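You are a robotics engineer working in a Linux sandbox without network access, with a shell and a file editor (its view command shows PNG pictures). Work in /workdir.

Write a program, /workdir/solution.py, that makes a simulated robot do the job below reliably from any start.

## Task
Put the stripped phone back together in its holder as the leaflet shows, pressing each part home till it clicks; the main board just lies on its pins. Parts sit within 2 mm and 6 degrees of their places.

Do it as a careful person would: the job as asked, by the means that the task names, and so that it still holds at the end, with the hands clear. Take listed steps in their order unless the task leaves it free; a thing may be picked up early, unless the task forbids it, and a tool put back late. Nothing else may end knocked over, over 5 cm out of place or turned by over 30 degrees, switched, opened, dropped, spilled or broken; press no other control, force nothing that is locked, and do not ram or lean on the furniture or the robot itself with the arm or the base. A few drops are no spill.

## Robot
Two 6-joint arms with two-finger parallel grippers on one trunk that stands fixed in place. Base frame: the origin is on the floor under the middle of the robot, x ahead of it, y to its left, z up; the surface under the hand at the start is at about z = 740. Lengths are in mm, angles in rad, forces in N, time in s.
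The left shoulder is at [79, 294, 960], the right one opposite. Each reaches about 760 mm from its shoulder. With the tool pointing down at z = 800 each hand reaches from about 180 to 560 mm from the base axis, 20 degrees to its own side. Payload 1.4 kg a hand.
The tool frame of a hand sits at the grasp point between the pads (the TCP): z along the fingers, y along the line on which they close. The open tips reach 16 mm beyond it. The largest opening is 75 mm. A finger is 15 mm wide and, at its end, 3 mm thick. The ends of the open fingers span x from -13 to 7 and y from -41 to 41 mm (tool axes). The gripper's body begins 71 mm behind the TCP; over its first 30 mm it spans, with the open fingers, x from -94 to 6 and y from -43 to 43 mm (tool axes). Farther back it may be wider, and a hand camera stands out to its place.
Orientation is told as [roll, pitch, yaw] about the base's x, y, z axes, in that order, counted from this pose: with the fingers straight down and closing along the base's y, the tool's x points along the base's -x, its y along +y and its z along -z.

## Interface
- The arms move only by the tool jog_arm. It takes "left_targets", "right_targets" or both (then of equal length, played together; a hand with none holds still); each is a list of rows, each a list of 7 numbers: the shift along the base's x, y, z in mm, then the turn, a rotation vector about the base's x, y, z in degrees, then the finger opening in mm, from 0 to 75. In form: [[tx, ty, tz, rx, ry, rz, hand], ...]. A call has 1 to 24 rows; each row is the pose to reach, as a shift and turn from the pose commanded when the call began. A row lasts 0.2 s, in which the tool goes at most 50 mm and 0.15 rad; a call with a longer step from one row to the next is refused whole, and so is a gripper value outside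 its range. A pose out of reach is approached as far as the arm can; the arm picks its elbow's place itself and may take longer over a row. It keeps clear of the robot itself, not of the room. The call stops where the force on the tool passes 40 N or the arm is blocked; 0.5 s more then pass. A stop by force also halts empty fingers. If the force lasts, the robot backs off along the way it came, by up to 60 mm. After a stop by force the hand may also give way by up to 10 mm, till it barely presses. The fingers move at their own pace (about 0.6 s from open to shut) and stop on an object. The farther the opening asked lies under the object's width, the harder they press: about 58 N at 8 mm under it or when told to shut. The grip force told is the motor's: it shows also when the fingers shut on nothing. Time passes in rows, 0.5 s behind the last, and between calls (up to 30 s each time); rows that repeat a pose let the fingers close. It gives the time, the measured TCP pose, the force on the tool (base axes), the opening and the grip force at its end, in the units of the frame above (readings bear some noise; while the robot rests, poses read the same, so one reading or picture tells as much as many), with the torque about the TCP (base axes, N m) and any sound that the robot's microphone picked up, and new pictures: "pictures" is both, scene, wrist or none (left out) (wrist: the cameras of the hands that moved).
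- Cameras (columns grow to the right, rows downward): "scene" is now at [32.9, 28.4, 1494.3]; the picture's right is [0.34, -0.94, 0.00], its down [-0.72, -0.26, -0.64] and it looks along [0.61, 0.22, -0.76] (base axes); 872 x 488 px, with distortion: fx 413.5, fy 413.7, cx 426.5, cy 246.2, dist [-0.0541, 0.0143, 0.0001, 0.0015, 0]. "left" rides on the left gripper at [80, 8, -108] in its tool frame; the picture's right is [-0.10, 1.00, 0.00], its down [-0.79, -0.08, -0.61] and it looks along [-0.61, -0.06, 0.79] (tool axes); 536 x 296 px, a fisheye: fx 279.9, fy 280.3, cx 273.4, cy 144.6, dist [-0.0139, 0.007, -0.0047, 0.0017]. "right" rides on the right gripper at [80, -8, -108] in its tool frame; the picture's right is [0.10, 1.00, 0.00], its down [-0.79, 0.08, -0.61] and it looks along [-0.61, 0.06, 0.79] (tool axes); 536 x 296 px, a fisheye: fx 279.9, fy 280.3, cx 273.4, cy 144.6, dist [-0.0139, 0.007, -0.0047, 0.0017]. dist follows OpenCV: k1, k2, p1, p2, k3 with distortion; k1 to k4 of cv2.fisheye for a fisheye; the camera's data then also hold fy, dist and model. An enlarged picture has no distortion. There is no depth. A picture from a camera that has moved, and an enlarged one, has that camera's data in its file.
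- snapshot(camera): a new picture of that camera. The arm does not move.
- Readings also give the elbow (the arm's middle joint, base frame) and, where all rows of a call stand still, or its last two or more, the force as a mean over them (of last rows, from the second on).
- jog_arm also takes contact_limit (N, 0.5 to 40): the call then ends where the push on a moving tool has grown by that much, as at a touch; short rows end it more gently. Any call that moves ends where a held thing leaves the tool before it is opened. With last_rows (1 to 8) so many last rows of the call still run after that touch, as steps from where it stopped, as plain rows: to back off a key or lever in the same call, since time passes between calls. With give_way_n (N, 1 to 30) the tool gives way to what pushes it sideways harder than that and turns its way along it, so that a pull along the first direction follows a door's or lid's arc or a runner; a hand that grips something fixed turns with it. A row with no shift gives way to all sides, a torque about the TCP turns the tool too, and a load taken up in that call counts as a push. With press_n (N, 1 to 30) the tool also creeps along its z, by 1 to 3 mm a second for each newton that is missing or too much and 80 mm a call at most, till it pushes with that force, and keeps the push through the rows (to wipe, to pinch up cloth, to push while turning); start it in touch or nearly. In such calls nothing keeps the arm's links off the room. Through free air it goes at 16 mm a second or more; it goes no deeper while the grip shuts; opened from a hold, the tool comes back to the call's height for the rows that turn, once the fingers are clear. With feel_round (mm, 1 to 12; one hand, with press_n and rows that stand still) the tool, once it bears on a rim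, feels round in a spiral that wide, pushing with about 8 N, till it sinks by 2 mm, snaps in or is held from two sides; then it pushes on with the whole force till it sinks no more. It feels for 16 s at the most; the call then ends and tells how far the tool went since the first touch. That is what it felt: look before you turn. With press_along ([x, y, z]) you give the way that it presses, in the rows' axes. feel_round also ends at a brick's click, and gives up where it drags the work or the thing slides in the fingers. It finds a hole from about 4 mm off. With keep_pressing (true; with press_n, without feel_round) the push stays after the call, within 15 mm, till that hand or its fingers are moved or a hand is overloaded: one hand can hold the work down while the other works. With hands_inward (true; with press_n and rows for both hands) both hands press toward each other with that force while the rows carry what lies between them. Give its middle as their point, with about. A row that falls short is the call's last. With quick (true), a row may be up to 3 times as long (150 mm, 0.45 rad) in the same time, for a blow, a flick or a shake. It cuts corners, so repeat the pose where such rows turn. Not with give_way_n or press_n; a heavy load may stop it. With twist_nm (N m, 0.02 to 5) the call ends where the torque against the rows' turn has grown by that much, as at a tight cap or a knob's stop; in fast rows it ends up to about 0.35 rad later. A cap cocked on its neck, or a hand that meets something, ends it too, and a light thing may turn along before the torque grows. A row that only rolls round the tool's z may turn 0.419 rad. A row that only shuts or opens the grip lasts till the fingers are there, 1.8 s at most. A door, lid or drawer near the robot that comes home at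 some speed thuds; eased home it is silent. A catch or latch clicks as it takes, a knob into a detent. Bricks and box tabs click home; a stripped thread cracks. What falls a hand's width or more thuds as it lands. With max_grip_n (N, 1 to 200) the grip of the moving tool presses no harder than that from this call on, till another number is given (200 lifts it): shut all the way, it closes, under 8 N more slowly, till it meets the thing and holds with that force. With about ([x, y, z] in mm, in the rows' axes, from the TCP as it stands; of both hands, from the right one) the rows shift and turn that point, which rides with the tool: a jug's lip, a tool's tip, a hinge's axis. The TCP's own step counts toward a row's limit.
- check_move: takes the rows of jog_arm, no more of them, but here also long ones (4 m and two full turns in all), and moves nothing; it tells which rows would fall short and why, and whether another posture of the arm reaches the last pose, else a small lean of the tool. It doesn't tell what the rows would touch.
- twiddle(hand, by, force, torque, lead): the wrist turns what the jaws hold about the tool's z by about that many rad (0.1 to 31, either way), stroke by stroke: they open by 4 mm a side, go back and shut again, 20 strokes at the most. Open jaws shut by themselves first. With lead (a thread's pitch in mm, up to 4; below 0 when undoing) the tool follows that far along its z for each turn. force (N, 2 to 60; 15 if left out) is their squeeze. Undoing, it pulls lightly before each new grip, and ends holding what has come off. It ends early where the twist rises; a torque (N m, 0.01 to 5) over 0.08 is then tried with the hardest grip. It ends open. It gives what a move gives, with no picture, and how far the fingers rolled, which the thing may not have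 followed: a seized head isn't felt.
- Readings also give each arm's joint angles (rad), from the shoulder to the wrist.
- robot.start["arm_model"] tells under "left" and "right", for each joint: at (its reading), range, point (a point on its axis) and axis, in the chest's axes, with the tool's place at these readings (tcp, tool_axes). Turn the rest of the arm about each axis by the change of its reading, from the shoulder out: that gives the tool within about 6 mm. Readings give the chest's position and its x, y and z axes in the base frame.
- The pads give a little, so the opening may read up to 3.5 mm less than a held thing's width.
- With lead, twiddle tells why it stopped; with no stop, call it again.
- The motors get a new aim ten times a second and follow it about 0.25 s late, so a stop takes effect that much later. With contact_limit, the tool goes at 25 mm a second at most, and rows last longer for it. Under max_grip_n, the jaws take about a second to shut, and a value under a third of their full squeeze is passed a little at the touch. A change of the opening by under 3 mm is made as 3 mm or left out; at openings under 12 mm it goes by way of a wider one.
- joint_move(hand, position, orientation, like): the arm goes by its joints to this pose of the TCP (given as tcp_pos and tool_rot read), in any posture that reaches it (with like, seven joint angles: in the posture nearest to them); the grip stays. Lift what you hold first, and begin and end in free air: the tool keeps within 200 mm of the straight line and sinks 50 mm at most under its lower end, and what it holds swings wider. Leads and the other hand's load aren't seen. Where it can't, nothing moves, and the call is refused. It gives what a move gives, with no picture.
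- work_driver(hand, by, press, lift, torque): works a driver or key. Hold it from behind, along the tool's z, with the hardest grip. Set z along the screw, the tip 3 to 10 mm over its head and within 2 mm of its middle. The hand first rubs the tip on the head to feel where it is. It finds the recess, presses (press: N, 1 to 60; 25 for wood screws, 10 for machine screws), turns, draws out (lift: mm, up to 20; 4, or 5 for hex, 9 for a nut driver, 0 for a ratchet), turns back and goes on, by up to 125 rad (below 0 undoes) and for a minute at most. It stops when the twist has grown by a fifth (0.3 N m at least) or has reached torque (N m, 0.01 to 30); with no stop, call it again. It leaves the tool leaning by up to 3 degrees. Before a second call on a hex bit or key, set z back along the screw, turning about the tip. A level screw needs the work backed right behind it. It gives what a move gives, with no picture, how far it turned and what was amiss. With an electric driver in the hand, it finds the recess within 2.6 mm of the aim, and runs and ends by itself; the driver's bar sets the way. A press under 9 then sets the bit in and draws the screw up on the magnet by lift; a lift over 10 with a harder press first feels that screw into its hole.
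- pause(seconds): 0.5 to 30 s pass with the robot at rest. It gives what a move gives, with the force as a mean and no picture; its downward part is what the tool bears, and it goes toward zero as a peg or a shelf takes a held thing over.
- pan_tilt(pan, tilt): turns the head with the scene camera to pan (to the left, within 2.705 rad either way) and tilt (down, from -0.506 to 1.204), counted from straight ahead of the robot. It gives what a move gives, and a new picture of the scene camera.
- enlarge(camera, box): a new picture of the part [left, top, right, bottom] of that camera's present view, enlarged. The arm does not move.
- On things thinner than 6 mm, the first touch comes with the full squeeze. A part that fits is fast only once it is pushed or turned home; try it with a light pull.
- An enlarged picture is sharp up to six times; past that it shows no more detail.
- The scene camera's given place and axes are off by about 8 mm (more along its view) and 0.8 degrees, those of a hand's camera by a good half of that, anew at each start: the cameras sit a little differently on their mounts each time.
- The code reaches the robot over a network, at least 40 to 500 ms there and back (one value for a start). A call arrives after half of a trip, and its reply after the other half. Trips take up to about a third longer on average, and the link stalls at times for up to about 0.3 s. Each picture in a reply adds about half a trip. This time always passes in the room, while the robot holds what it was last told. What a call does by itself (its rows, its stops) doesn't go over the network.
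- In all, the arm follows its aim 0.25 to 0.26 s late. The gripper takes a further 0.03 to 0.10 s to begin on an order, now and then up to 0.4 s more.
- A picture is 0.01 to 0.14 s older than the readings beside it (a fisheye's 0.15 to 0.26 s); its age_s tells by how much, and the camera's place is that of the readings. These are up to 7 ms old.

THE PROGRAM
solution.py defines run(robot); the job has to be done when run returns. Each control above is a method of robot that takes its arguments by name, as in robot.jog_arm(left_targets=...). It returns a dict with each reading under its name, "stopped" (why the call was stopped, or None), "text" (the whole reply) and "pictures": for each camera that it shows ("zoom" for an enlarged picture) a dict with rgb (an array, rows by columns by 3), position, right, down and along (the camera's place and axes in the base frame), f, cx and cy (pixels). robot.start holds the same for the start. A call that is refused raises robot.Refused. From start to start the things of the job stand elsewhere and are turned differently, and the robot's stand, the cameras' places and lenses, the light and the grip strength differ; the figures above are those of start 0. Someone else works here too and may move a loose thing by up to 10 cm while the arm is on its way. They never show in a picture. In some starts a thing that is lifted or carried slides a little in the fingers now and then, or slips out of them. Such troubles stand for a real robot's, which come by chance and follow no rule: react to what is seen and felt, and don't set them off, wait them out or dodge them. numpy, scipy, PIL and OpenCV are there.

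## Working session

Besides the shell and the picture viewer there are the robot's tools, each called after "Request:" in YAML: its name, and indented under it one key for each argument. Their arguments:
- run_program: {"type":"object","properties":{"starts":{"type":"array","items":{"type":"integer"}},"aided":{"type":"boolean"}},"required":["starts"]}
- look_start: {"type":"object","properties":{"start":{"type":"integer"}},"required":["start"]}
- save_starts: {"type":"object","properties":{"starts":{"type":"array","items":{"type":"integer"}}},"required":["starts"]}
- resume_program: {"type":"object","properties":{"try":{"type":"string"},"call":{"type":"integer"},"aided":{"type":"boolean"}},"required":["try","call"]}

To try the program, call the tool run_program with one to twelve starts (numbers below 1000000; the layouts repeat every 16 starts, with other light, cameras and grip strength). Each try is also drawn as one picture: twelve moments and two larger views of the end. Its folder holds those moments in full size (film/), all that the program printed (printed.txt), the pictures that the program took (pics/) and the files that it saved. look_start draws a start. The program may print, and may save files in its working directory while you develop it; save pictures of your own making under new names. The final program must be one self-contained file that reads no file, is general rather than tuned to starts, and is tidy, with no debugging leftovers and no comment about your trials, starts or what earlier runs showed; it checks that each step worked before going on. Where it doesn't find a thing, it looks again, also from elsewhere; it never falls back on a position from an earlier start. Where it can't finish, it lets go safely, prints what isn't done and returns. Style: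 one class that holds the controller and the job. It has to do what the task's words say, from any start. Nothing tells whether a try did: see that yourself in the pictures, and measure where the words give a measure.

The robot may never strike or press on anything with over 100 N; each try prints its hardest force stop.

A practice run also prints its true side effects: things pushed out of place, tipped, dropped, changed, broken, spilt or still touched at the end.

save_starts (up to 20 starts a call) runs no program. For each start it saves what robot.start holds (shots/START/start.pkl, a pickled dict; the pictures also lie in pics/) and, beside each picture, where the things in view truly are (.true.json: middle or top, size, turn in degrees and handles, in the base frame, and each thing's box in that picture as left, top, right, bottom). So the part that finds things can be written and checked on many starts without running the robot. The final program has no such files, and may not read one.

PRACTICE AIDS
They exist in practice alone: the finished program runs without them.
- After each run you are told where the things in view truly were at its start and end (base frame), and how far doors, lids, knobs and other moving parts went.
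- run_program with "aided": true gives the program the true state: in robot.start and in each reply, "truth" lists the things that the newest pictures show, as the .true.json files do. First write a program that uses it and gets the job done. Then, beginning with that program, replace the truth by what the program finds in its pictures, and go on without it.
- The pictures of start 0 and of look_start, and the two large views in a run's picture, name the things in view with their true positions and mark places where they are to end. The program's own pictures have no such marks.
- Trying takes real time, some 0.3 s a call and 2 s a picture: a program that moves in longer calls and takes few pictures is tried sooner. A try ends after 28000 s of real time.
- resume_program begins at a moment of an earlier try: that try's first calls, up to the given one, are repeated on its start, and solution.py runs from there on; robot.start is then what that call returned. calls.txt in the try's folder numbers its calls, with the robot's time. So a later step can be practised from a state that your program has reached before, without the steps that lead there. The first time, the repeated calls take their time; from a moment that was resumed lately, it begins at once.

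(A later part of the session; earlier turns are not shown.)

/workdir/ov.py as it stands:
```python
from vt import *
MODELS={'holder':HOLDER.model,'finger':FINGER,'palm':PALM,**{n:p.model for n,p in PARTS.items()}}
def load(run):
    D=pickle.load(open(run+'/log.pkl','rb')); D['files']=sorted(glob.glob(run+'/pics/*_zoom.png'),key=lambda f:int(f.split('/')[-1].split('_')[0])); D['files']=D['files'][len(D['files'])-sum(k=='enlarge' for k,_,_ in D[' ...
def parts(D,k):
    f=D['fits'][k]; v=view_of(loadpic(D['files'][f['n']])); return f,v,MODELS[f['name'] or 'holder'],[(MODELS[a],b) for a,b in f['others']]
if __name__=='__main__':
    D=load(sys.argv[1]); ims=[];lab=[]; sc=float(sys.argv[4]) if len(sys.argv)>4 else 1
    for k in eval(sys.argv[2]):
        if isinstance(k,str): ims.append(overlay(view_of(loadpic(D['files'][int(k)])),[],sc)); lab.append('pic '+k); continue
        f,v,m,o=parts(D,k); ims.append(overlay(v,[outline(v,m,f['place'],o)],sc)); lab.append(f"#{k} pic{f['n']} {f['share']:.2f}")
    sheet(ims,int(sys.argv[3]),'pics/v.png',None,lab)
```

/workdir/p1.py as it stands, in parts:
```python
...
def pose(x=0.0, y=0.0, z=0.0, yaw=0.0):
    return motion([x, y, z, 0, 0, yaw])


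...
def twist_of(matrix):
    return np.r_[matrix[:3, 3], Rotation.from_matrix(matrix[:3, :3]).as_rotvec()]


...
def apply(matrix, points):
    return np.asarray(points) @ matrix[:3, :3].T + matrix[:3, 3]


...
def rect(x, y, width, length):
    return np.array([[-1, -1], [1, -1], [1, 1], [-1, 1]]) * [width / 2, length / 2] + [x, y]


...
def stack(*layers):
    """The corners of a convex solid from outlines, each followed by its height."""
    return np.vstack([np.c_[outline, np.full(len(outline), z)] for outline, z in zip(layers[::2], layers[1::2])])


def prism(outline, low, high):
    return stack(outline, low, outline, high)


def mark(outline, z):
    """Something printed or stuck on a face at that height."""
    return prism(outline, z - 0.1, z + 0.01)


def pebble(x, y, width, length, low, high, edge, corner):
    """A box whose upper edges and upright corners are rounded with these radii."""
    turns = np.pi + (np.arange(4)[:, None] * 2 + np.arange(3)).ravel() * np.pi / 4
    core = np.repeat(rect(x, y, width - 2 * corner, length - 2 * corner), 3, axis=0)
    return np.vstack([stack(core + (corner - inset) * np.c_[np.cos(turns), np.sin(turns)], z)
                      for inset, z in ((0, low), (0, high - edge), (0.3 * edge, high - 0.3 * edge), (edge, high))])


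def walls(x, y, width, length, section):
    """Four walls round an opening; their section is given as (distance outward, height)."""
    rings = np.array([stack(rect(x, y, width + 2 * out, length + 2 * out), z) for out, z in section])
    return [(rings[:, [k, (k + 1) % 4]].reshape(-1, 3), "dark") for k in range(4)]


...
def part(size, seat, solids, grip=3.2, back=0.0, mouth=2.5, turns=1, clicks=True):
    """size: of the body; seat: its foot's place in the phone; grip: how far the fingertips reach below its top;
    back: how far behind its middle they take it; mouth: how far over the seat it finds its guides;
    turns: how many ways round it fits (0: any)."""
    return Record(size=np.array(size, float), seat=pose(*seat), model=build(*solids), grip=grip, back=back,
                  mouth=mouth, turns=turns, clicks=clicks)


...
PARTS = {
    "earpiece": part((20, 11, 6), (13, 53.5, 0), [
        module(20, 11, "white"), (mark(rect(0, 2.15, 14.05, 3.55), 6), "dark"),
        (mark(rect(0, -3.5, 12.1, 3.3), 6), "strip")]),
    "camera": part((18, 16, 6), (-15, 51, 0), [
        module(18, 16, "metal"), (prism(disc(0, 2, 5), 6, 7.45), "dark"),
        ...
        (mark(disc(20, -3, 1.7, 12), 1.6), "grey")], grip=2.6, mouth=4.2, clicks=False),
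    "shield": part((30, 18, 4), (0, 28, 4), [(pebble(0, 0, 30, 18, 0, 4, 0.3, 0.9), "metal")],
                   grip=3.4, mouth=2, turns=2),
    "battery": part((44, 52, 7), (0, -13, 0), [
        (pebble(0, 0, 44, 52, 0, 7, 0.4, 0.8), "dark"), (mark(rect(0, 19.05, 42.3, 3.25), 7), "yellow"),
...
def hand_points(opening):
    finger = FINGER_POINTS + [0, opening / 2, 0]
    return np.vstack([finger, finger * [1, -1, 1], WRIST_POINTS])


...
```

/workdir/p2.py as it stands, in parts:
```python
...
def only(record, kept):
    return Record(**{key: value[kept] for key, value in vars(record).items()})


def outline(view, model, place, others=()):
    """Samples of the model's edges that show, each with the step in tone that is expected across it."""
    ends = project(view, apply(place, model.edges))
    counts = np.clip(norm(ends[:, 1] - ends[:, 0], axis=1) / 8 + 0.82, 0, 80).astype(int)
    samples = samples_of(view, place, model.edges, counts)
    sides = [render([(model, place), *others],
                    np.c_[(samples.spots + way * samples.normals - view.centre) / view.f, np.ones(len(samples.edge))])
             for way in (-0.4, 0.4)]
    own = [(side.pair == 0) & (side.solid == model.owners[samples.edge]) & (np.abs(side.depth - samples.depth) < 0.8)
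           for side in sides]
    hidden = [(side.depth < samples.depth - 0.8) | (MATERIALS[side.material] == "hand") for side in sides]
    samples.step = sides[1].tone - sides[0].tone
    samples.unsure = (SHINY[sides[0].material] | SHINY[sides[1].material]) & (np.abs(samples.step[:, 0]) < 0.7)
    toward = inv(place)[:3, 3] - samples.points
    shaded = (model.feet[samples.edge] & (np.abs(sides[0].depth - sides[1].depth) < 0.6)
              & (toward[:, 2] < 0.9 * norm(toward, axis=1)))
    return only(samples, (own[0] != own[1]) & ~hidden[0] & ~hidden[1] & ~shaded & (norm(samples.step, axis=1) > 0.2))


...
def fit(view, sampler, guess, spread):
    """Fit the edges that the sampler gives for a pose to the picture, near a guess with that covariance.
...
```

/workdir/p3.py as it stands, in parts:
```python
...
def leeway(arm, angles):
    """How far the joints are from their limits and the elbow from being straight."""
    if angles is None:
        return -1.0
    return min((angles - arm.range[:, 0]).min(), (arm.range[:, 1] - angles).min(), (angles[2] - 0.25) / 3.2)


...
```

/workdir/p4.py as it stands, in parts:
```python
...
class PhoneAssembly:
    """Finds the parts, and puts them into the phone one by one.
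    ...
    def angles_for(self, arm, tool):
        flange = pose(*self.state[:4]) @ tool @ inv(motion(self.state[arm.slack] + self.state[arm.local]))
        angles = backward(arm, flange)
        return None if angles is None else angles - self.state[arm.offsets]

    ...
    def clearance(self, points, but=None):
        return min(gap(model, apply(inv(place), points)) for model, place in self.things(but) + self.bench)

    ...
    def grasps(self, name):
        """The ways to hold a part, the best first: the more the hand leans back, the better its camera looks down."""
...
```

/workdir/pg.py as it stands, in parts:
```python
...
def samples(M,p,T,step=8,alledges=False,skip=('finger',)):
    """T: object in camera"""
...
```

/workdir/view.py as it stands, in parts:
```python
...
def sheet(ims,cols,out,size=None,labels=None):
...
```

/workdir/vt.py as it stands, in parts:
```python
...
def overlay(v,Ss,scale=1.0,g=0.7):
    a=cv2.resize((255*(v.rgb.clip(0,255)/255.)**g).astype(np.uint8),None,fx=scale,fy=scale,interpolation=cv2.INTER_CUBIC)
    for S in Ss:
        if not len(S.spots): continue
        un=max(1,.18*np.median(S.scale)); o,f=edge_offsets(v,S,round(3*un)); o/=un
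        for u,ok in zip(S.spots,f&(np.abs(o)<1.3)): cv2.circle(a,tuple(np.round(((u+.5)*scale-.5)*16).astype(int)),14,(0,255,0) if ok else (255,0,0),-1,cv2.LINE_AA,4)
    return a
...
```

View /workdir/pics/v.png

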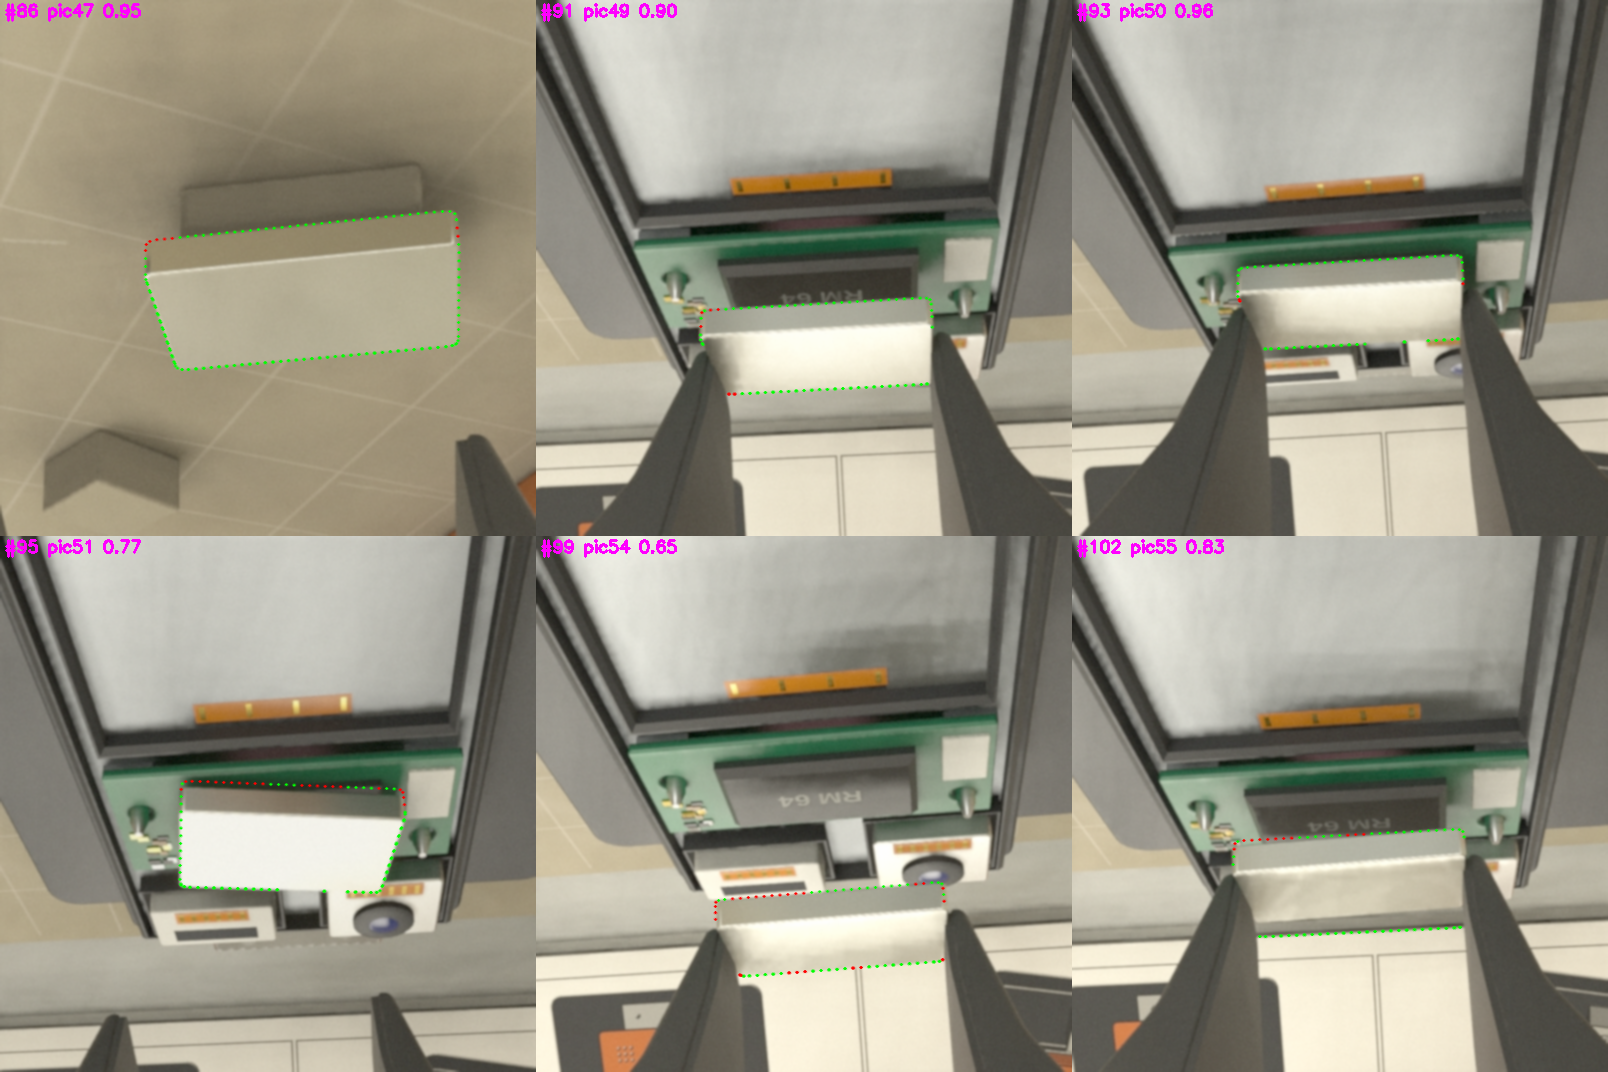

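```bash
cd /workdir && cat > lg.py <<'E'
import pickle,sys,numpy as np
np.set_printoptions(precision=1,suppress=True,linewidth=220)
D=pickle.load(open('runs/'+sys.argv[1]+'/log.pkl','rb')); a,b=int(sys.argv[2]),int(sys.argv[3]); h=sys.argv[4]
c0=min(D['cks'])
for i in range(a,b+1):
    k,kw,r=D['log'][i-1-c0]
    if k!='jog_arm': print(i,k,kw); continue
    t=kw.get(h+'_targets')
    print(i,round(r['time'],1),'rows',len(t) if t else None,np.array(t[-1]) if t else '',{x:y for x,y in kw.items() if 'targets' not in x},'pos',np.array(r[h+'_tcp_pos']),'rot',np.degrees(r[h+'_tool_rot']),'F',r[h+'_contact_force'],'open',r[h+'_opening'],r[h+'_gripper_force'],r.get('heard') or '',r.get('stopped') or '', 'real %.1f'%D['real'][i-1-c0])
E
python3 lg.py 021_start1 341 353 left; python3 lg.py 021_start1 308 322 left; python3 - <<'E'
import pickle,numpy as np
D=pickle.load(open('/workdir/runs/021_start1/log.pkl','rb'))
L=D['log'];R=np.array(D['real'])
for kind in ('jog_arm','enlarge','pan_tilt'):
    i=[n for n,l in enumerate(L) if l[0]==kind]; print(kind,len(i),R[i].sum(),np.median(R[i]))
i=[n for n,l in enumerate(L) if l[0]=='jog_arm']; T=[];t=0
for n,l in enumerate(L):
    if 'time' in l[2]: T.append(l[2]['time']-t); t=l[2]['time']
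    else: T.append(0)
T=np.array(T); print(np.polyfit(T[i],R[i],1))
E
```

```text
341 597.6 rows 2 [ 0.3  0.4 -0.5 -0.   0.1  0.2  0. ] {'quick': True} pos [559.6 -32.1 812.6] rot [ -6.  -32.1   5. ] F [-5.8, 3.3, -0.3] open 29.2 18.9   real 2.6
342 598.9 rows 2 [ 1.5 -0.2 -0.3  0.2 -0.4 -1.1  0. ] {'quick': True} pos [557.8 -31.4 811. ] rot [ -5.8 -31.6   4.8] F [7.7, -4.2, -0.9] open 29.2 18.5   real 2.0
343 600.1 rows 2 [-1.8  0.7 -1.6  0.2  0.5 -0.1  0. ] {'quick': True} pos [558.2 -31.9 811.1] rot [ -6.  -31.7   5. ] F [2.3, -2.2, 0.6] open 29.2 17.6   real 2.0
344 601.4 rows 2 [ 0.4 -0.5  0.1 -0.2 -0.1  0.1  0. ] {'quick': True} pos [558.3 -32.3 810.5] rot [ -6.1 -31.8   5. ] F [-2.3, 1.6, 0.1] open 29.2 18.5   real 2.0
345 604.7 rows 12 [ -9.5   6.4 -40.3   2.2   3.1  -0.1   0. ] {} pos [558.2 -32.8 803.2] rot [ -5.6 -31.4   4.5] F [-1.6, 1.8, 6.4] open 29.2 18.3   real 6.3
346 605.8 rows 1 [ 9.5 -7.3 32.4 -1.9 -2.8 -0.2  0. ] {} pos [558.6 -32.2 805.2] rot [ -5.6 -31.5   4.6] F [-2.1, 0.5, 1.5] open 29.2 18.4   real 2.5
347 enlarge {'camera': 'left', 'box': [194, 38, 339, 183]}
348 608.4 rows 3 [ 0.   0.   0.   0.  -0.   0.  34.2] {} pos [559.3 -34.  805.5] rot [ -6.  -31.7   4.7] F [5.6, -4.3, 0.6] open 34.4 0.0   real 5.6
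349 610.1 rows 4 [ 5.4 -4.3 24.  -1.6 -2.1 -0.1 34.2] {} pos [560.1 -33.6 810.3] rot [ -6.3 -32.    4.9] F [2.9, -1.8, -1.4] open 34.4 0.4   real 4.1
350 611.8 rows 4 [ 1.3  0.1  8.4 -0.4 -0.6  0.  34.2] {} pos [562.8 -36.1 831. ] rot [ -7.7 -33.4   5.6] F [5.6, -4.4, 1.0] open 34.4 0.1   real 3.5
351 612.9 rows 1 [-2.1  0.9 -4.6  0.4  0.5  0.  34.2] {} pos [562.3 -36.  830.8] rot [ -7.6 -33.3   5.6] F [-1.4, 0.3, -1.3] open 34.4 0.1   real 1.0
352 enlarge {'camera': 'left', 'box': [208, 0, 343, 135]}
353 617.5 rows 8 [-4.9  3.8 -3.1  0.7 -3.5 -9.7 44. ] {} pos [554.8 -32.6 816.2] rot [ -6.  -35.7  -5. ] F [8.2, -6.6, 0.0] open 44.4 0.1   real 4.8
308 540.9 rows 2 [ 0.3  1.6  1.3  0.3 -0.1  0.   0. ] {'quick': True} pos [558.1 -32.2 812.1] rot [ -7.7 -29.1   6.3] F [-0.7, 0.4, -1.1] open 47.2 18.6   real 1.9
309 544.2 rows 12 [-10.    5.6 -42.2   1.7   3.7   0.9   0. ] {} pos [556.8 -31.3 803. ] rot [ -7.  -28.6   5.9] F [-11.4, 7.7, 5.8] open 47.2 18.1   real 6.4
310 545.3 rows 1 [ 9.1 -6.3 33.5 -1.9 -2.9 -0.1  0. ] {} pos [557.4 -31.9 805.3] rot [ -7.1 -28.8   6. ] F [6.9, -5.1, 2.9] open 47.2 18.5   real 3.0
311 enlarge {'camera': 'left', 'box': [177, 16, 359, 198]}
312 548.0 rows 3 [ 0.   0.   0.   0.  -0.  -0.  52.2] {} pos [557.6 -31.1 803.2] rot [ -7.  -29.1   6. ] F [5.7, -4.4, 2.2] open 53.6 7.4   real 6.2
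313 549.9 rows 4 [ 5.3 -2.9 22.1 -1.2 -2.3  0.1 52.2] {} pos [560.9 -32.8 820.6] rot [ -8.1 -30.3   6.6] F [-1.6, 1.2, 0.0] open 52.0 0.0  stopped in row 3 (left hand): the held thing left the tool; the commanded pose is now the measured one real 4.6
314 553.2 rows 3 [ 0.  0.  0.  0.  0. -0. 12.] {} pos [561.6 -32.7 821.9] rot [ -8.1 -30.4   6.7] F [0.5, -0.3, 0.1] open 12.0 0.1   real 3.5
315 554.5 rows 2 [ 0.7  0.1  1.3  0.  -0.1  0.1 12. ] {'quick': True} pos [557.2 -32.4 812.6] rot [ -7.6 -29.4   6.2] F [9.3, -5.4, 0.1] open 12.0 0.1   real 2.7
316 556.2 rows 4 [-2.5  0.2 -8.8 -0.7  0.8  3.2 12. ] {} pos [557.  -31.3 810.1] rot [ -8.2 -29.2   9.5] F [1.1, -0.9, -0.5] open 12.0 0.0   real 2.3
317 557.9 rows 4 [-0.2  0.3 -0.6 -0.7  0.   2.6 12. ] {} pos [558.  -31.2 809.6] rot [ -9.1 -29.2  12.6] F [4.9, -4.3, 0.2] open 12.0 0.0   real 1.9
318 561.2 rows 12 [-10.3   7.6 -41.8   2.6   3.4  -0.4  12. ] {} pos [557.4 -30.4 805.3] rot [ -8.7 -29.   12.3] F [-10.8, 9.2, 5.5] open 12.0 0.3   real 5.9
319 563.0 rows 5 [-13.    8.  -22.3   2.    3.3  -0.3  12. ] {} pos [556.9 -31.1 803.6] rot [ -8.6 -28.9  12.1] F [-8.8, 6.2, 8.7] open 12.0 0.3   real 3.5
320 564.5 rows 3 [13.  -8.  22.3 -2.  -3.3  0.3 12. ] {} pos [557.7 -30.5 805.1] rot [ -8.6 -29.   12.2] F [-8.1, 5.8, 6.7] open 12.0 0.6   real 3.1
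321 566.4 rows 5 [12.7 -8.4 51.5 -2.8 -4.3 -0.2 12. ] {} pos [557.9 -31.  816.8] rot [ -9.2 -29.6  12.5] F [1.9, -1.1, 0.3] open 12.0 0.0   real 3.2
322 567.6 rows 1 [-3.3  2.  -5.4  0.6  0.7  0.  12. ] {} pos [554.7 -29.2 810.3] rot [ -8.5 -29.   12.1] F [0.1, 0.6, -0.8] open 12.0 0.1   real 1.0
jog_arm 347 980.61931848526 2.2669060230255127
enlarge 56 138.56365633010864 2.354107141494751
pan_tilt 1 4.0083606243133545 4.0083606243133545
[0.97914989 0.9001427 ]
```

```bash
cd /workdir && grep -n "def hover" -A22 p4.py
```

```text
299:    def hover(self, arm, tool, height, opening=None):
300-        """Come to rest over a pose of the tool, with only the shoulder raised."""
301-        goal = self.angles_for(arm, tool)
302-        if leeway(arm, goal) < 0:
303-            raise Trouble("the place is out of reach")
304-        self.travel(arm, self.raised(arm, goal, height), opening)
305-
306-    def touch_down(self, arm, held, goal, shake=True):
307-        """Lower the shoulder alone till the hand bears lightly, and shake the friction out of the wrist."""
308-        aim = arm.angles + SHOULDER * (arm.friction[1, 1] + 0.006 + self.offset(arm, held, goal)[2] / 500)
309-        ways = [[1, 0, 0, 1, 1, 1], [-1, 0, 0, 1, -1, -1], [1, 0, 0, -1, 1, -1], [-1, 0, 0, -1, -1, 1]]
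310-        shaking = list(aim + arm.friction.mean(0) * [0.8, 0, 0, 1, 1, 1] * ways) if shake else []
311-        self.play(arm, ramp(arm.angles, aim, 5) + [aim] * 2 + shaking + [aim])
312-        self.unsettle(arm)
313-
314-    def unsettle(self, arm):
315-        """A push bends the arm by more than its readings tell, and may shift the holder."""
316-        self.spread[arm.local, arm.local] += 2 * WOBBLE
317-        self.spread[:4, :4] += variances(0.4, 0.4, 0, 0.003)
318-
319-    def set_fingers(self, arm, opening):
320-        self.play(arm, [arm.command] * 3, opening)
321-
```

```bash
cd /workdir && python3 lg.py 021_start1 52 57 right; python3 lg.py 021_start1 91 97 left; python3 lg.py 021_start1 129 134 right; python3 lg.py 021_start1 163 168 left; ls -la --time-style=full-iso runs/009_start*/printed.txt runs/009_start*/calls.txt; tail -n2 runs/009_start*/printed.txt; ls runs/021_start1/film
```

```text
52 105.5 rows 12 [-11.8  -6.  -39.9  -2.    3.6   0.    0. ] {} pos [581.4 -43.3 790.2] rot [ -3.3 -32.3   0.2] F [-8.8, -5.2, 6.1] open 19.2 18.5   real 7.9
53 106.7 rows 1 [10.7  5.2 32.2  1.4 -3.2  0.1  0. ] {} pos [581.9 -43.  791.4] rot [ -3.2 -32.4   0.1] F [-0.8, -0.5, 2.0] open 19.2 18.4   real 3.7
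54 enlarge {'camera': 'right', 'box': [235, 53, 342, 160]}
55 109.3 rows 3 [ 0.   0.   0.  -0.   0.   0.  24.2] {} pos [581.9 -43.1 791.5] rot [ -3.2 -32.4   0.1] F [0.4, -0.4, -0.2] open 24.0 0.0   real 3.2
56 111.0 rows 4 [ 5.2  2.9 20.6  1.  -1.8 -0.  24.2] {} pos [584.4 -41.1 801.9] rot [ -2.5 -33.3  -0.3] F [2.2, 1.5, -1.0] open 24.0 0.1   real 1.5
57 112.2 rows 1 [-2.2 -0.7 -8.9 -0.3  0.8  0.  24.2] {} pos [584.3 -41.2 801.6] rot [ -2.5 -33.3  -0.2] F [0.1, -0.1, 0.5] open 24.0 0.1   real 1.0
91 172.4 rows 12 [ -9.7   7.1 -42.9   2.    3.4   1.2   0. ] {} pos [578.8 -15.7 801.7] rot [ -4.3 -35.    4.6] F [-1.5, 0.0, 8.2] open 16.8 18.9   real 8.1
92 173.5 rows 1 [10.7 -5.7 35.  -1.8 -3.1 -0.1  0. ] {} pos [578.8 -16.1 804.1] rot [ -4.4 -35.1   4.6] F [-0.2, 0.3, 2.4] open 16.8 18.7   real 3.1
93 enlarge {'camera': 'left', 'box': [208, 51, 322, 165]}
94 176.1 rows 3 [ 0.   0.   0.  -0.   0.   0.  21.8] {} pos [579.  -16.6 804.4] rot [ -4.5 -35.2   4.6] F [6.7, -4.2, 3.4] open 22.0 0.0   real 4.2
95 178.0 rows 4 [ 4.4 -3.8 23.5 -1.2 -1.9 -0.1 21.8] {} pos [580.9 -18.2 812.9] rot [ -5.  -35.8   4.9] F [3.0, -1.7, -1.1] open 22.0 0.1   real 4.3
96 179.6 rows 4 [ 1.5 -1.4  8.  -0.3 -0.6  0.  21.8] {} pos [582.5 -19.3 821.6] rot [ -5.7 -36.5   5.3] F [1.4, -1.2, 0.3] open 22.0 0.1   real 1.9
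97 180.7 rows 1 [ -2.3   1.5 -11.6   0.6   0.9  -0.   21.8] {} pos [582.4 -19.3 820.9] rot [ -5.6 -36.4   5.3] F [-0.7, 0.7, -0.3] open 22.0 0.1   real 1.3
129 241.3 rows 12 [-10.6  -6.8 -35.2  -2.1   3.5   0.4   0. ] {} pos [478.5 -34.3 795.3] rot [  4.3 -14.5  87.1] F [-0.8, -1.4, 7.8] open 14.0 18.0   real 5.6
130 242.4 rows 1 [ 8.5  5.5 26.6  1.6 -2.7 -0.   0. ] {} pos [478.7 -33.2 796.3] rot [  4.2 -14.6  87.2] F [1.5, -0.1, 1.9] open 14.0 19.2   real 2.7
131 enlarge {'camera': 'right', 'box': [240, 61, 335, 157]}
132 245.2 rows 3 [ 0.  0.  0.  0.  0. -0. 19.] {} pos [478.6 -33.3 796.4] rot [  4.2 -14.6  87.2] F [3.1, 2.0, 0.3] open 19.2 0.0   real 3.2
133 246.8 rows 4 [ 5.1  4.1 19.2  1.2 -2.   0.1 19. ] {} pos [481.8 -30.8 807.4] rot [  3.  -15.5  87.5] F [4.8, 3.6, 0.3] open 19.2 0.1   real 2.1
134 247.9 rows 1 [-1.8 -0.6 -7.1 -0.3  0.6 -0.  19. ] {} pos [481.9 -30.8 807.2] rot [  3.  -15.4  87.5] F [-1.5, -1.4, -0.6] open 19.2 0.1   real 2.0
163 302.2 rows 12 [-10.7   7.2 -37.3   2.4   3.5   0.1   0. ] {} pos [475.2 -13.  798.6] rot [ -0.6 -14.  -83.7] F [-4.5, 3.6, 5.9] open 10.8 21.9   real 5.6
164 303.3 rows 1 [ 8.3 -6.6 28.2 -1.9 -2.5 -0.1  0. ] {} pos [475.4 -13.  800.4] rot [ -0.5 -14.1 -83.7] F [-3.4, 2.1, 2.2] open 10.8 22.6   real 2.0
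165 enlarge {'camera': 'left', 'box': [222, 70, 315, 164]}
166 305.9 rows 3 [ 0.   0.   0.  -0.  -0.  -0.  15.8] {} pos [476.8 -13.  801. ] rot [ -0.2 -14.1 -83.7] F [1.5, -1.5, 0.4] open 16.0 0.0   real 4.4
167 307.6 rows 4 [ 6.  -3.3 20.8 -1.3 -2.1  0.1 15.8] {} pos [481.1 -15.8 819.1] rot [  1.4 -15.5 -84.1] F [2.9, -1.0, 0.3] open 16.0 0.1   real 3.3
168 308.6 rows 1 [-0.1  0.5 -0.3 -0.   0.  -0.  15.8] {} pos [481.1 -15.8 819. ] rot [  1.3 -15.5 -84.1] F [3.3, -2.6, -0.1] open 16.0 0.0   real 1.1
-rw-r--r-- 1 agent agent 1139 1970-01-01 00:00:00.000000000 +0000 runs/009_start0/calls.txt
-rw-r--r-- 1 agent agent  423 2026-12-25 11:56:52.351822242 +0000 runs/009_start0/printed.txt
-rw-r--r-- 1 agent agent 1149 1970-01-01 00:00:00.000000000 +0000 runs/009_start1/calls.txt
-rw-r--r-- 1 agent agent  423 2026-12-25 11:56:57.575822433 +0000 runs/009_start1/printed.txt
-rw-r--r-- 1 agent agent 1153 1970-01-01 00:00:00.000000000 +0000 runs/009_start2/calls.txt
-rw-r--r-- 1 agent agent  423 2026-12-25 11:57:34.071823767 +0000 runs/009_start2/printed.txt
-rw-r--r-- 1 agent agent 1139 1970-01-01 00:00:00.000000000 +0000 runs/009_start3/calls.txt
-rw-r--r-- 1 agent agent  423 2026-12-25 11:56:49.775822148 +0000 runs/009_start3/printed.txt
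-rw-r--r-- 1 agent agent 1144 1970-01-01 00:00:00.000000000 +0000 runs/009_start4/calls.txt
-rw-r--r-- 1 agent agent  423 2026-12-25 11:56:59.779822514 +0000 runs/009_start4/printed.txt
==> runs/009_start0/printed.txt <==
none left [530. -25. 765.]
none right [ 600. -130.  757.]

==> runs/009_start1/printed.txt <==
none left [530. -25. 765.]
none right [ 600. -130.  757.]

==> runs/009_start2/printed.txt <==
none left [530. -25. 765.]
none right [ 600. -130.  757.]

==> runs/009_start3/printed.txt <==
none left [530. -25. 765.]
none right [ 600. -130.  757.]

==> runs/009_start4/printed.txt <==
none left [530. -25. 765.]
none right [ 600. -130.  757.]
00_0s.png
01_35s.png
02_75s.png
03_98s.png
04_131s.png
05_165s.png
06_233s.png
07_291s.png
08_358s.png
09_442s.png
10_613s.png
11_684s.png
```

```bash
cd /workdir && cat t5.py; cat > t6.py <<'E'
import pickle,sys,numpy as np
exec(open('p1.py').read()+open('p2.py').read()+open('p3.py').read()+open('p4.py').read())
np.set_printoptions(precision=2,suppress=True,linewidth=200)
D=pickle.load(open('runs/021_start1/log.pkl','rb'))
j=PhoneAssembly.__new__(PhoneAssembly); j.__dict__.update(pickle.loads(D['cks'][int(sys.argv[1])]))
name=sys.argv[2]
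for g in j.grasps(name):
    a=j.angles_for(g.arm,PARTS[name].seat@g.tool); b=j.angles_for(g.arm,j.places[name]@g.tool)
    if leeway(g.arm,a)>0.03:
        print(g.arm.name,round(np.degrees(g.turn)),round(np.degrees(g.lean)),'room %.2f %.2f'%(leeway(g.arm,a),leeway(g.arm,b)),a,'clear',[round(j.clearance(apply(PARTS[name].seat@pose(z=1)@g.tool,hand_points(g.width+s)),name),1) for s in (0,3,6)])
print(j.arms[0].range)
E
python3 t6.py 323 shield
```

```text
import sys,pickle,time,json,glob
exec(open('p1.py').read()+open('p2.py').read()+open('p3.py').read()+open('p4.py').read())
np.set_printoptions(precision=2,suppress=True,linewidth=200)
NAMES = {'earpiece': 'earpiece unit', 'camera': 'camera unit', 'charging port': 'charging port unit', 'motor': 'vibration motor',
         'loudspeaker': 'loudspeaker unit','main board': 'main board', 'shield': 'processor shield',  'battery': 'slim battery', 'back cover': 'back cover'}
def things(s): return {t['name']:t for t in json.load(open(f'shots/{s}/pics/000_scene.true.json'))['things']}
def jobfor(s):
    st=pickle.load(open(f'shots/{s}/start.pkl','rb')); job=PhoneAssembly(Record(start=st)); T=things(s)
    f=T['clamped phone frame']; job.state[:4]=*f['centre'][:2],776.5,np.radians(f['yaw']); job.bench=[(BENCH,np.eye(4))]
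    for n,k in NAMES.items():
        t=T.get(k)
        if t is None: t=things(0)[k]; t['centre'][1]+=f['centre'][1]+25
        job.places[n]=inv(pose(*job.state[:4]))@pose(*t['centre'][:2],776.5+(MAT if n=='back cover' else STAND),np.radians(t['yaw']))
        if n!='back cover': job.bench.append((build((prism(rect(0, 0, *0.8 * PARTS[n].size[:2]), MAT - STAND, 0),'mat')),job.places[n]))
    return job,st
def show(p): return '| %s t%d l%d c%.2f to %s'%(p.arm.name[0],round(np.degrees(p.turn)),round(np.degrees(p.lean)),p.total,np.r_[p.goal[:2,3],np.degrees(yaw_of(p.goal))].round())
if __name__=='__main__':
  for s in eval(sys.argv[1]):
    job,st=jobfor(s); print('start',s)
    for name in NAMES:
        if len(sys.argv)<3 or name in sys.argv[2]:
            for k in range(5):
                t=time.time(); p=job.make_plan(name); print(' ',name,'%.1fs'%(time.time()-t),show(p)); job.places[name]=p.goal
                if p.goal is PARTS[name].seat: break
        job.places[name]=PARTS[name].seat
right 270 -34 room 0.15 -1.00 [0.27 1.29 0.72 1.01 1.   1.91] clear [np.float64(0.6), np.float64(1.3), np.float64(1.3)]
right 270 -30 room 0.13 -1.00 [0.28 1.31 0.66 1.08 1.06 1.91] clear [np.float64(0.6), np.float64(1.4), np.float64(1.4)]
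right 270 -26 room 0.10 -1.00 [0.3  1.34 0.56 1.16 1.13 1.92] clear [np.float64(0.6), np.float64(1.4), np.float64(1.4)]
right 0 26 room 0.10 -1.00 [0.52 1.26 0.58 0.97 1.79 0.5 ] clear [np.float64(0.8), np.float64(-0.0), np.float64(-0.1)]
left 0 30 room 0.15 0.31 [0.62 1.18 0.72 0.75 1.84 0.61] clear [np.float64(1.0), np.float64(0.3), np.float64(0.3)]
right 0 30 room 0.19 -1.00 [0.53 1.14 0.84 0.77 1.83 0.49] clear [np.float64(1.0), np.float64(0.3), np.float64(0.3)]
left 0 34 room 0.21 0.33 [0.64 1.1  0.92 0.59 1.88 0.6 ] clear [np.float64(1.1), np.float64(0.3), np.float64(0.6)]
right 0 34 room 0.24 0.15 [0.55 1.06 1.02 0.61 1.87 0.49] clear [np.float64(1.1), np.float64(0.3), np.float64(0.6)]
left 0 38 room 0.26 0.35 [0.65 1.03 1.07 0.44 1.92 0.59] clear [np.float64(1.1), np.float64(0.4), np.float64(1.0)]
left 270 38 room 0.10 0.42 [ 0.46  1.27  0.58  0.9   0.95 -0.95] clear [np.float64(0.7), np.float64(1.6), np.float64(1.6)]
right 0 38 room 0.28 0.22 [0.56 1.   1.16 0.46 1.9  0.48] clear [np.float64(1.1), np.float64(0.4), np.float64(1.0)]
right 90 38 room 0.04 -1.00 [ 0.38  1.37  0.39  1.16  0.96 -1.09] clear [np.float64(0.7), np.float64(1.6), np.float64(1.6)]
left 0 42 room 0.30 0.37 [0.67 0.99 1.19 0.3  1.97 0.57] clear [np.float64(1.2), np.float64(0.6), np.float64(1.3)]
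left 270 42 room 0.15 0.45 [ 0.44  1.2   0.74  0.77  0.88 -0.95] clear [np.float64(0.7), np.float64(1.6), np.float64(1.6)]
right 0 42 room 0.32 0.27 [0.57 0.96 1.28 0.32 1.94 0.46] clear [np.float64(1.2), np.float64(0.6), np.float64(1.3)]
right 90 42 room 0.11 -1.00 [ 0.36  1.28  0.6   1.02  0.89 -1.09] clear [np.float64(0.7), np.float64(1.6), np.float64(1.6)]
[[-2.58  3.02]
 [-1.54  2.06]
 [ 0.03  3.05]
 [-1.54  1.54]
 [ 0.03  3.11]
 [-2.06  2.06]]
```

```bash
cd /workdir && cat > rf.py <<'E'
# refit logged fits with the present models: rf.py run "[fits]" cols scale
from ov import *
D=load(sys.argv[1]); ims=[];lab=[]; sc=float(sys.argv[4]) if len(sys.argv)>4 else 1
for k in eval(sys.argv[2]):
    f,v,m,o=parts(D,k); r=fit(v,lambda p:outline(v,m,p,o),f['guess'],f['prior']); d=twist_of(inv(f['guess'])@r.place)
    print(k,f['name'],'%.2f -> %.2f'%(f['share'],r.share),r.count,twist_of(inv(f['guess'])@f['place'])*[1,1,1,57.3,57.3,57.3],d*[1,1,1,57.3,57.3,57.3],'d2 %.1f'%(d@inv(f['prior'])@d))
    ims.append(overlay(v,[outline(v,m,r.place,o)],sc)); lab.append(f"#{k} {r.share:.2f}")
sheet(ims,int(sys.argv[3]),'pics/v.png',None,lab)
E
python3 - <<'E'
import re
s=open('/workdir/p1.py').read()
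s=s.replace('''"shield": part((30, 18, 4), (0, 28, 4), [(pebble(0, 0, 30, 18, 0, 4, 0.3, 0.9), "metal")],
                   grip=3.4, mouth=2, turns=2),''','''"shield": part((30, 18, 4), (0, 28, 4), [
        (pebble(0, 0, 29.9, 17.9, 0, 3.9, 0.001, 0.9), "metal"), (mark(pebble(0, 0, 29.9, 17.9, 0, 1, 0.001, 0.9)[:12, :2], 3.9), "steel")],
                   grip=3.4, mouth=2, turns=2),''')
open('/workdir/p1.py','w').write(s)
E
python3 rf.py runs/021_start1 "[86,88,91,93,95,96,97,99,102]" 3 0.8
```

```text
86 shield 0.95 -> 0.84 281 [-2.74  1.14 -0.29 -0.04  0.01  1.92] [-2.76  0.53 -0.07  0.54 -0.13  2.03] d2 5.0
88 shield 0.79 -> 0.89 196 [-0.05 -0.73  0.42  0.41  1.62 -0.05] [ 0.08 -0.31  0.1   1.4   1.9   0.2 ] d2 4.4
91 shield 0.90 -> 0.85 194 [-0.05 -0.98  0.53 -0.81 -0.04 -0.14] [ 0.15 -0.68  0.21  0.41  0.25 -0.14] d2 2.1
93 shield 0.96 -> 0.93 184 [-0.07  0.01 -0.02 -0.13 -0.01  0.06] [ 0.06  0.32 -0.28  1.22  0.5  -0.06] d2 1.0
95 shield 0.77 -> 0.68 199 [-1.24 -0.66  0.94  3.62 -1.   -9.86] [ 0.72 -1.32  1.46  0.87  6.13 -0.07] d2 9.7
96 shield 0.50 -> 0.90 256 [-1.15  0.63  0.86  1.65 -1.92  2.27] [-1.04  0.72  0.22 -2.99  1.28  1.19] d2 1.9
97 shield 0.86 -> 0.83 125 [ 0.18  0.26  0.44 -0.18  0.45  1.23] [ 0.36 -2.81  1.36 16.65 -5.65 -6.78] d2 6.7
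99 shield 0.65 -> 0.87 190 [ 0.19  0.19  0.39 -0.03  0.12 -0.02] [ 0.1   1.12 -0.09  0.9   0.04  0.18] d2 3.5
102 shield 0.83 -> 0.82 193 [-0.29 -0.17  1.53 10.86  1.54 -0.47] [-0.08  0.07 -0.08  0.89 -0.12 -0.49] d2 1.0
```

View /workdir/pics/v.png

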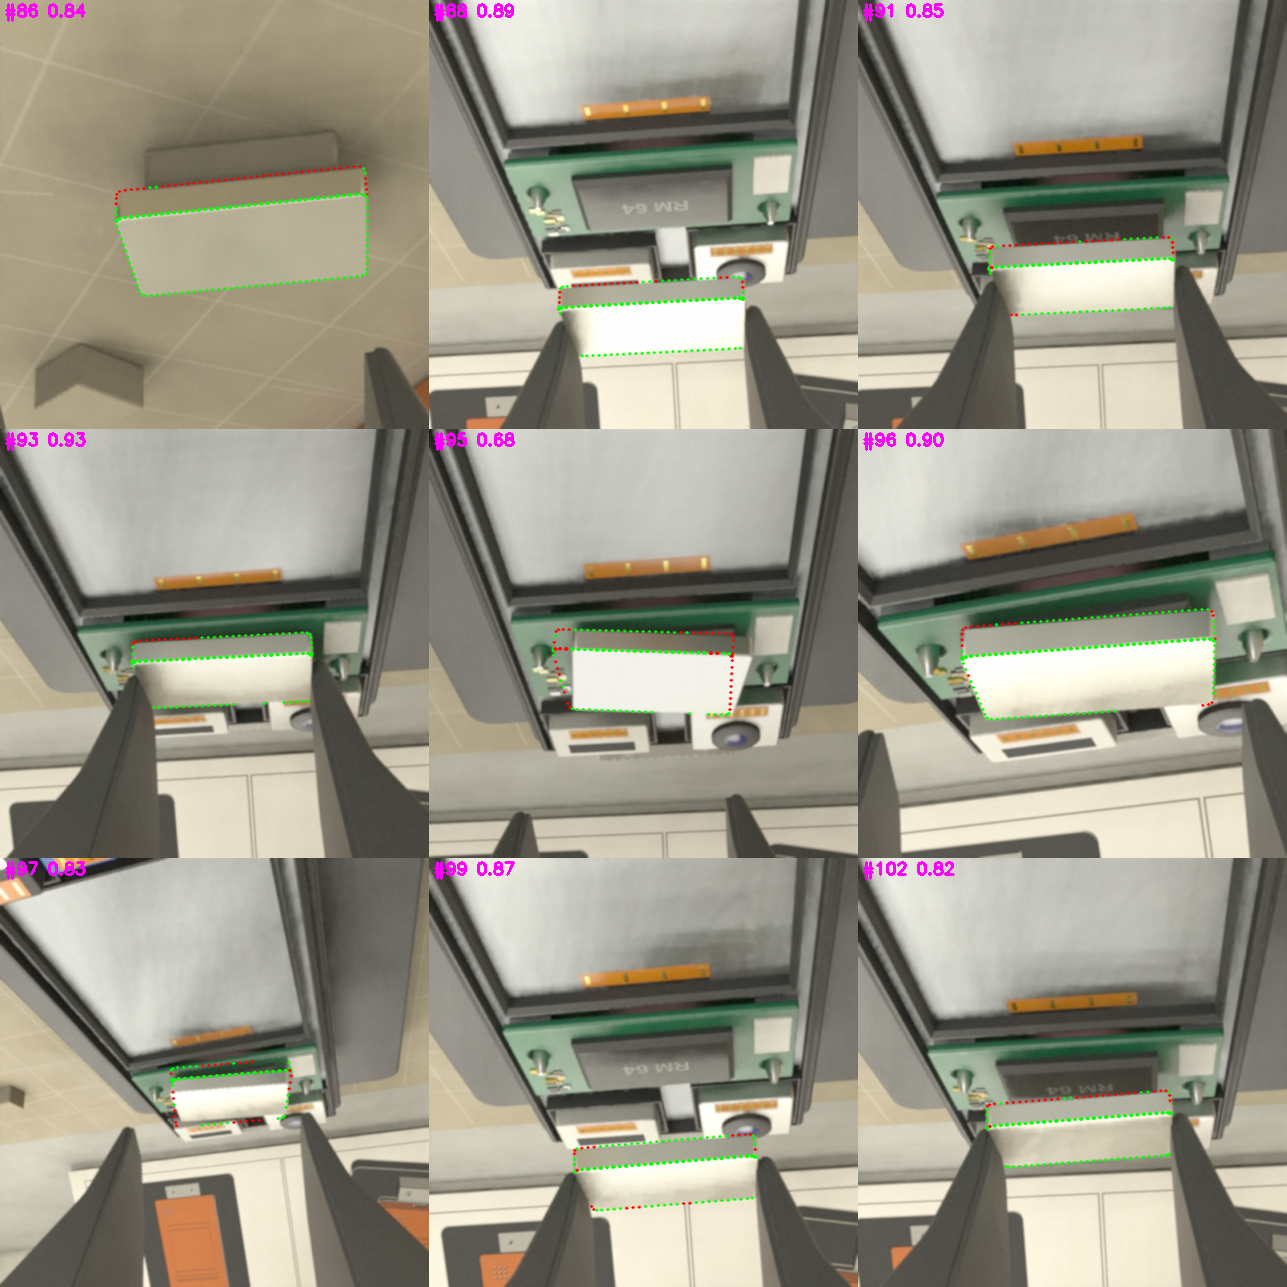

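```bash
cd /workdir && python3 - <<'E'
s=open('/workdir/p1.py').read()
s=s.replace('''"shield": part((30, 18, 4), (0, 28, 4), [
        (pebble(0, 0, 29.9, 17.9, 0, 3.9, 0.001, 0.9), "metal"), (mark(pebble(0, 0, 29.9, 17.9, 0, 1, 0.001, 0.9)[:12, :2], 3.9), "steel")],
                   grip=3.4, mouth=2, turns=2),''','''"shield": part((30, 18, 4), (0, 28, 4), [(prism(rounded(0, 0, 29.9, 18, 0.6), 0.1, 3.85), "metal")],
                   grip=3.2, mouth=2, turns=2),''')
old=s[s.index('def pebble('):s.index('def walls(')]
new='''def rounded(x, y, width, length, radius):
    turns = np.pi + (np.arange(4)[:, None] * 2 + np.arange(3)).ravel() * np.pi / 4
    core = np.repeat(rect(x, y, width - 2 * radius, length - 2 * radius), 3, axis=0)
    return core + radius * np.c_[np.cos(turns), np.sin(turns)]


def pebble(x, y, width, length, low, high, edge, corner):
    """A box whose upper edges and upright corners are rounded with these radii."""
    return np.vstack([stack(rounded(x, y, width - 2 * inset, length - 2 * inset, corner - inset), z)
                      for inset, z in ((0, low), (0, high - edge), (0.3 * edge, high - 0.3 * edge), (edge, high))])


'''
s=s.replace(old,new)
open('/workdir/p1.py','w').write(s)
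s=open('/workdir/p2.py').read()
s=s.replace('''    return only(samples, (own[0] != own[1]) & ~hidden[0] & ~hidden[1] & ~shaded & (norm(samples.step, axis=1) > 0.2))''','''    marked = norm(samples.step, axis=1) > np.where(own[0] & own[1], 0.55, 0.2)
    return only(samples, (own[0] | own[1]) & ~hidden[0] & ~hidden[1] & ~shaded & marked)''')
open('/workdir/p2.py','w').write(s)
E
python3 rf.py runs/021_start1 "[86,88,91,93,95,96,97,99,102,18,20,22,24,26]" 3 0.8;  python3 rf.py runs/021_start1 "[60,62,65,69,72,75,78,81,84]" 3 1
```

```text
86 shield 0.95 -> 0.92 154 [-2.74  1.14 -0.29 -0.04  0.01  1.92] [-2.73  1.23 -0.43  0.25 -0.02  1.85] d2 3.2
88 shield 0.79 -> 0.82 100 [-0.05 -0.73  0.42  0.41  1.62 -0.05] [ 0.05  0.16 -0.08  1.17  1.89  0.23] d2 3.7
91 shield 0.90 -> 0.88 97 [-0.05 -0.98  0.53 -0.81 -0.04 -0.14] [ 0.09 -0.75  0.34 -0.18  0.31 -0.21] d2 2.3
93 shield 0.96 -> 0.67 89 [-0.07  0.01 -0.02 -0.13 -0.01  0.06] [-0.07  0.07 -0.06  0.01  0.05 -0.05] d2 0.1
95 shield 0.77 -> 0.73 104 [-1.24 -0.66  0.94  3.62 -1.   -9.86] [-0.04  0.49  0.41  0.87  4.95 -2.13] d2 5.1
96 shield 0.50 -> 0.78 121 [-1.15  0.63  0.86  1.65 -1.92  2.27] [-1.06  0.81  0.27 -3.47  0.85  0.43] d2 2.0
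97 shield 0.86 -> 0.92 65 [ 0.18  0.26  0.44 -0.18  0.45  1.23] [0.22 0.27 0.36 0.37 0.01 0.47] d2 0.1
99 shield 0.65 -> 0.74 98 [ 0.19  0.19  0.39 -0.03  0.12 -0.02] [0.14 0.24 0.32 0.37 0.43 0.18] d2 1.1
102 shield 0.83 -> 0.85 98 [-0.29 -0.17  1.53 10.86  1.54 -0.47] [-0.08 -0.16  0.13 -0.03 -0.2  -0.39] d2 0.7
18 camera 0.87 -> 0.85 198 [-1.63  0.75 -1.85 -0.2   0.12 -2.92] [-1.61  1.   -2.03  0.41  0.16 -2.87] d2 8.1
20 camera 0.88 -> 0.79 144 [ 0.05  0.04  0.21 -0.36 -0.06 -0.14] [ 0.08  0.53 -0.03  0.16 -0.28  0.14] d2 0.9
22 camera 0.95 -> 0.91 141 [-0.01 -0.28  0.41  0.19  0.11 -0.15] [-0.04 -0.27  0.41  0.51  0.34 -0.04] d2 0.9
24 camera 0.81 -> 0.71 116 [-0.05 -0.07  0.18  0.93  0.56 -0.11] [-0.04 -0.16  0.17  1.94  0.25  0.07] d2 1.2
26 camera 0.97 -> 0.93 145 [ 0.03  0.5  -0.03  0.09 -0.31 -0.04] [ 0.03  0.44 -0.04  0.42 -0.24  0.02] d2 0.3
60 main board 0.83 -> 0.83 242 [-2.65  0.54  1.76  0.08  0.28  2.47] [-2.64  0.52  1.77  0.15  0.29  2.47] d2 5.2
62 main board 0.47 -> 0.49 165 [ 0.01  0.64  0.35 -0.88 -1.05  0.11] [ 0.    0.88  0.37  0.72 -0.83  0.32] d2 3.4
65 main board 0.45 -> 0.51 163 [ 0.03  0.09 -0.18 -0.33 -0.    0.14] [ 0.04  0.2  -0.22 -0.12 -0.01  0.12] d2 0.3
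69 main board 0.54 -> 0.54 171 [-0.02 -0.46 -0.01 -0.73  2.36 -0.35] [-0.01 -0.47  0.01 -0.53  2.35 -0.38] d2 5.3
72 main board 0.74 -> 0.73 160 [ 0.02  0.04 -0.03 -0.26 -0.42  0.06] [ 0.01  0.05 -0.04  0.42 -0.68  0.13] d2 0.4
75 main board 0.57 -> 0.51 163 [ 0.01 -0.02  0.   -0.03  0.44  0.04] [ 0.03 -0.01 -0.01  0.4   0.45 -0.15] d2 0.3
78 main board 0.55 -> 0.61 169 [-0.01 -0.14  0.1   0.91  0.23  0.  ] [-0.01 -0.04 -0.03  0.73 -0.14 -0.04] d2 0.1
81 main board 0.59 -> 0.57 155 [-0.02 -0.12  0.03  0.33  0.09  0.14] [-0.01 -0.25  0.09  1.01  0.27  0.07] d2 0.5
84 main board 0.66 -> 0.64 163 [-0.    0.63 -1.21  0.2   0.55 -0.71] [ 0.    0.64 -1.17  0.45  0.41 -0.8 ] d2 1.8
```

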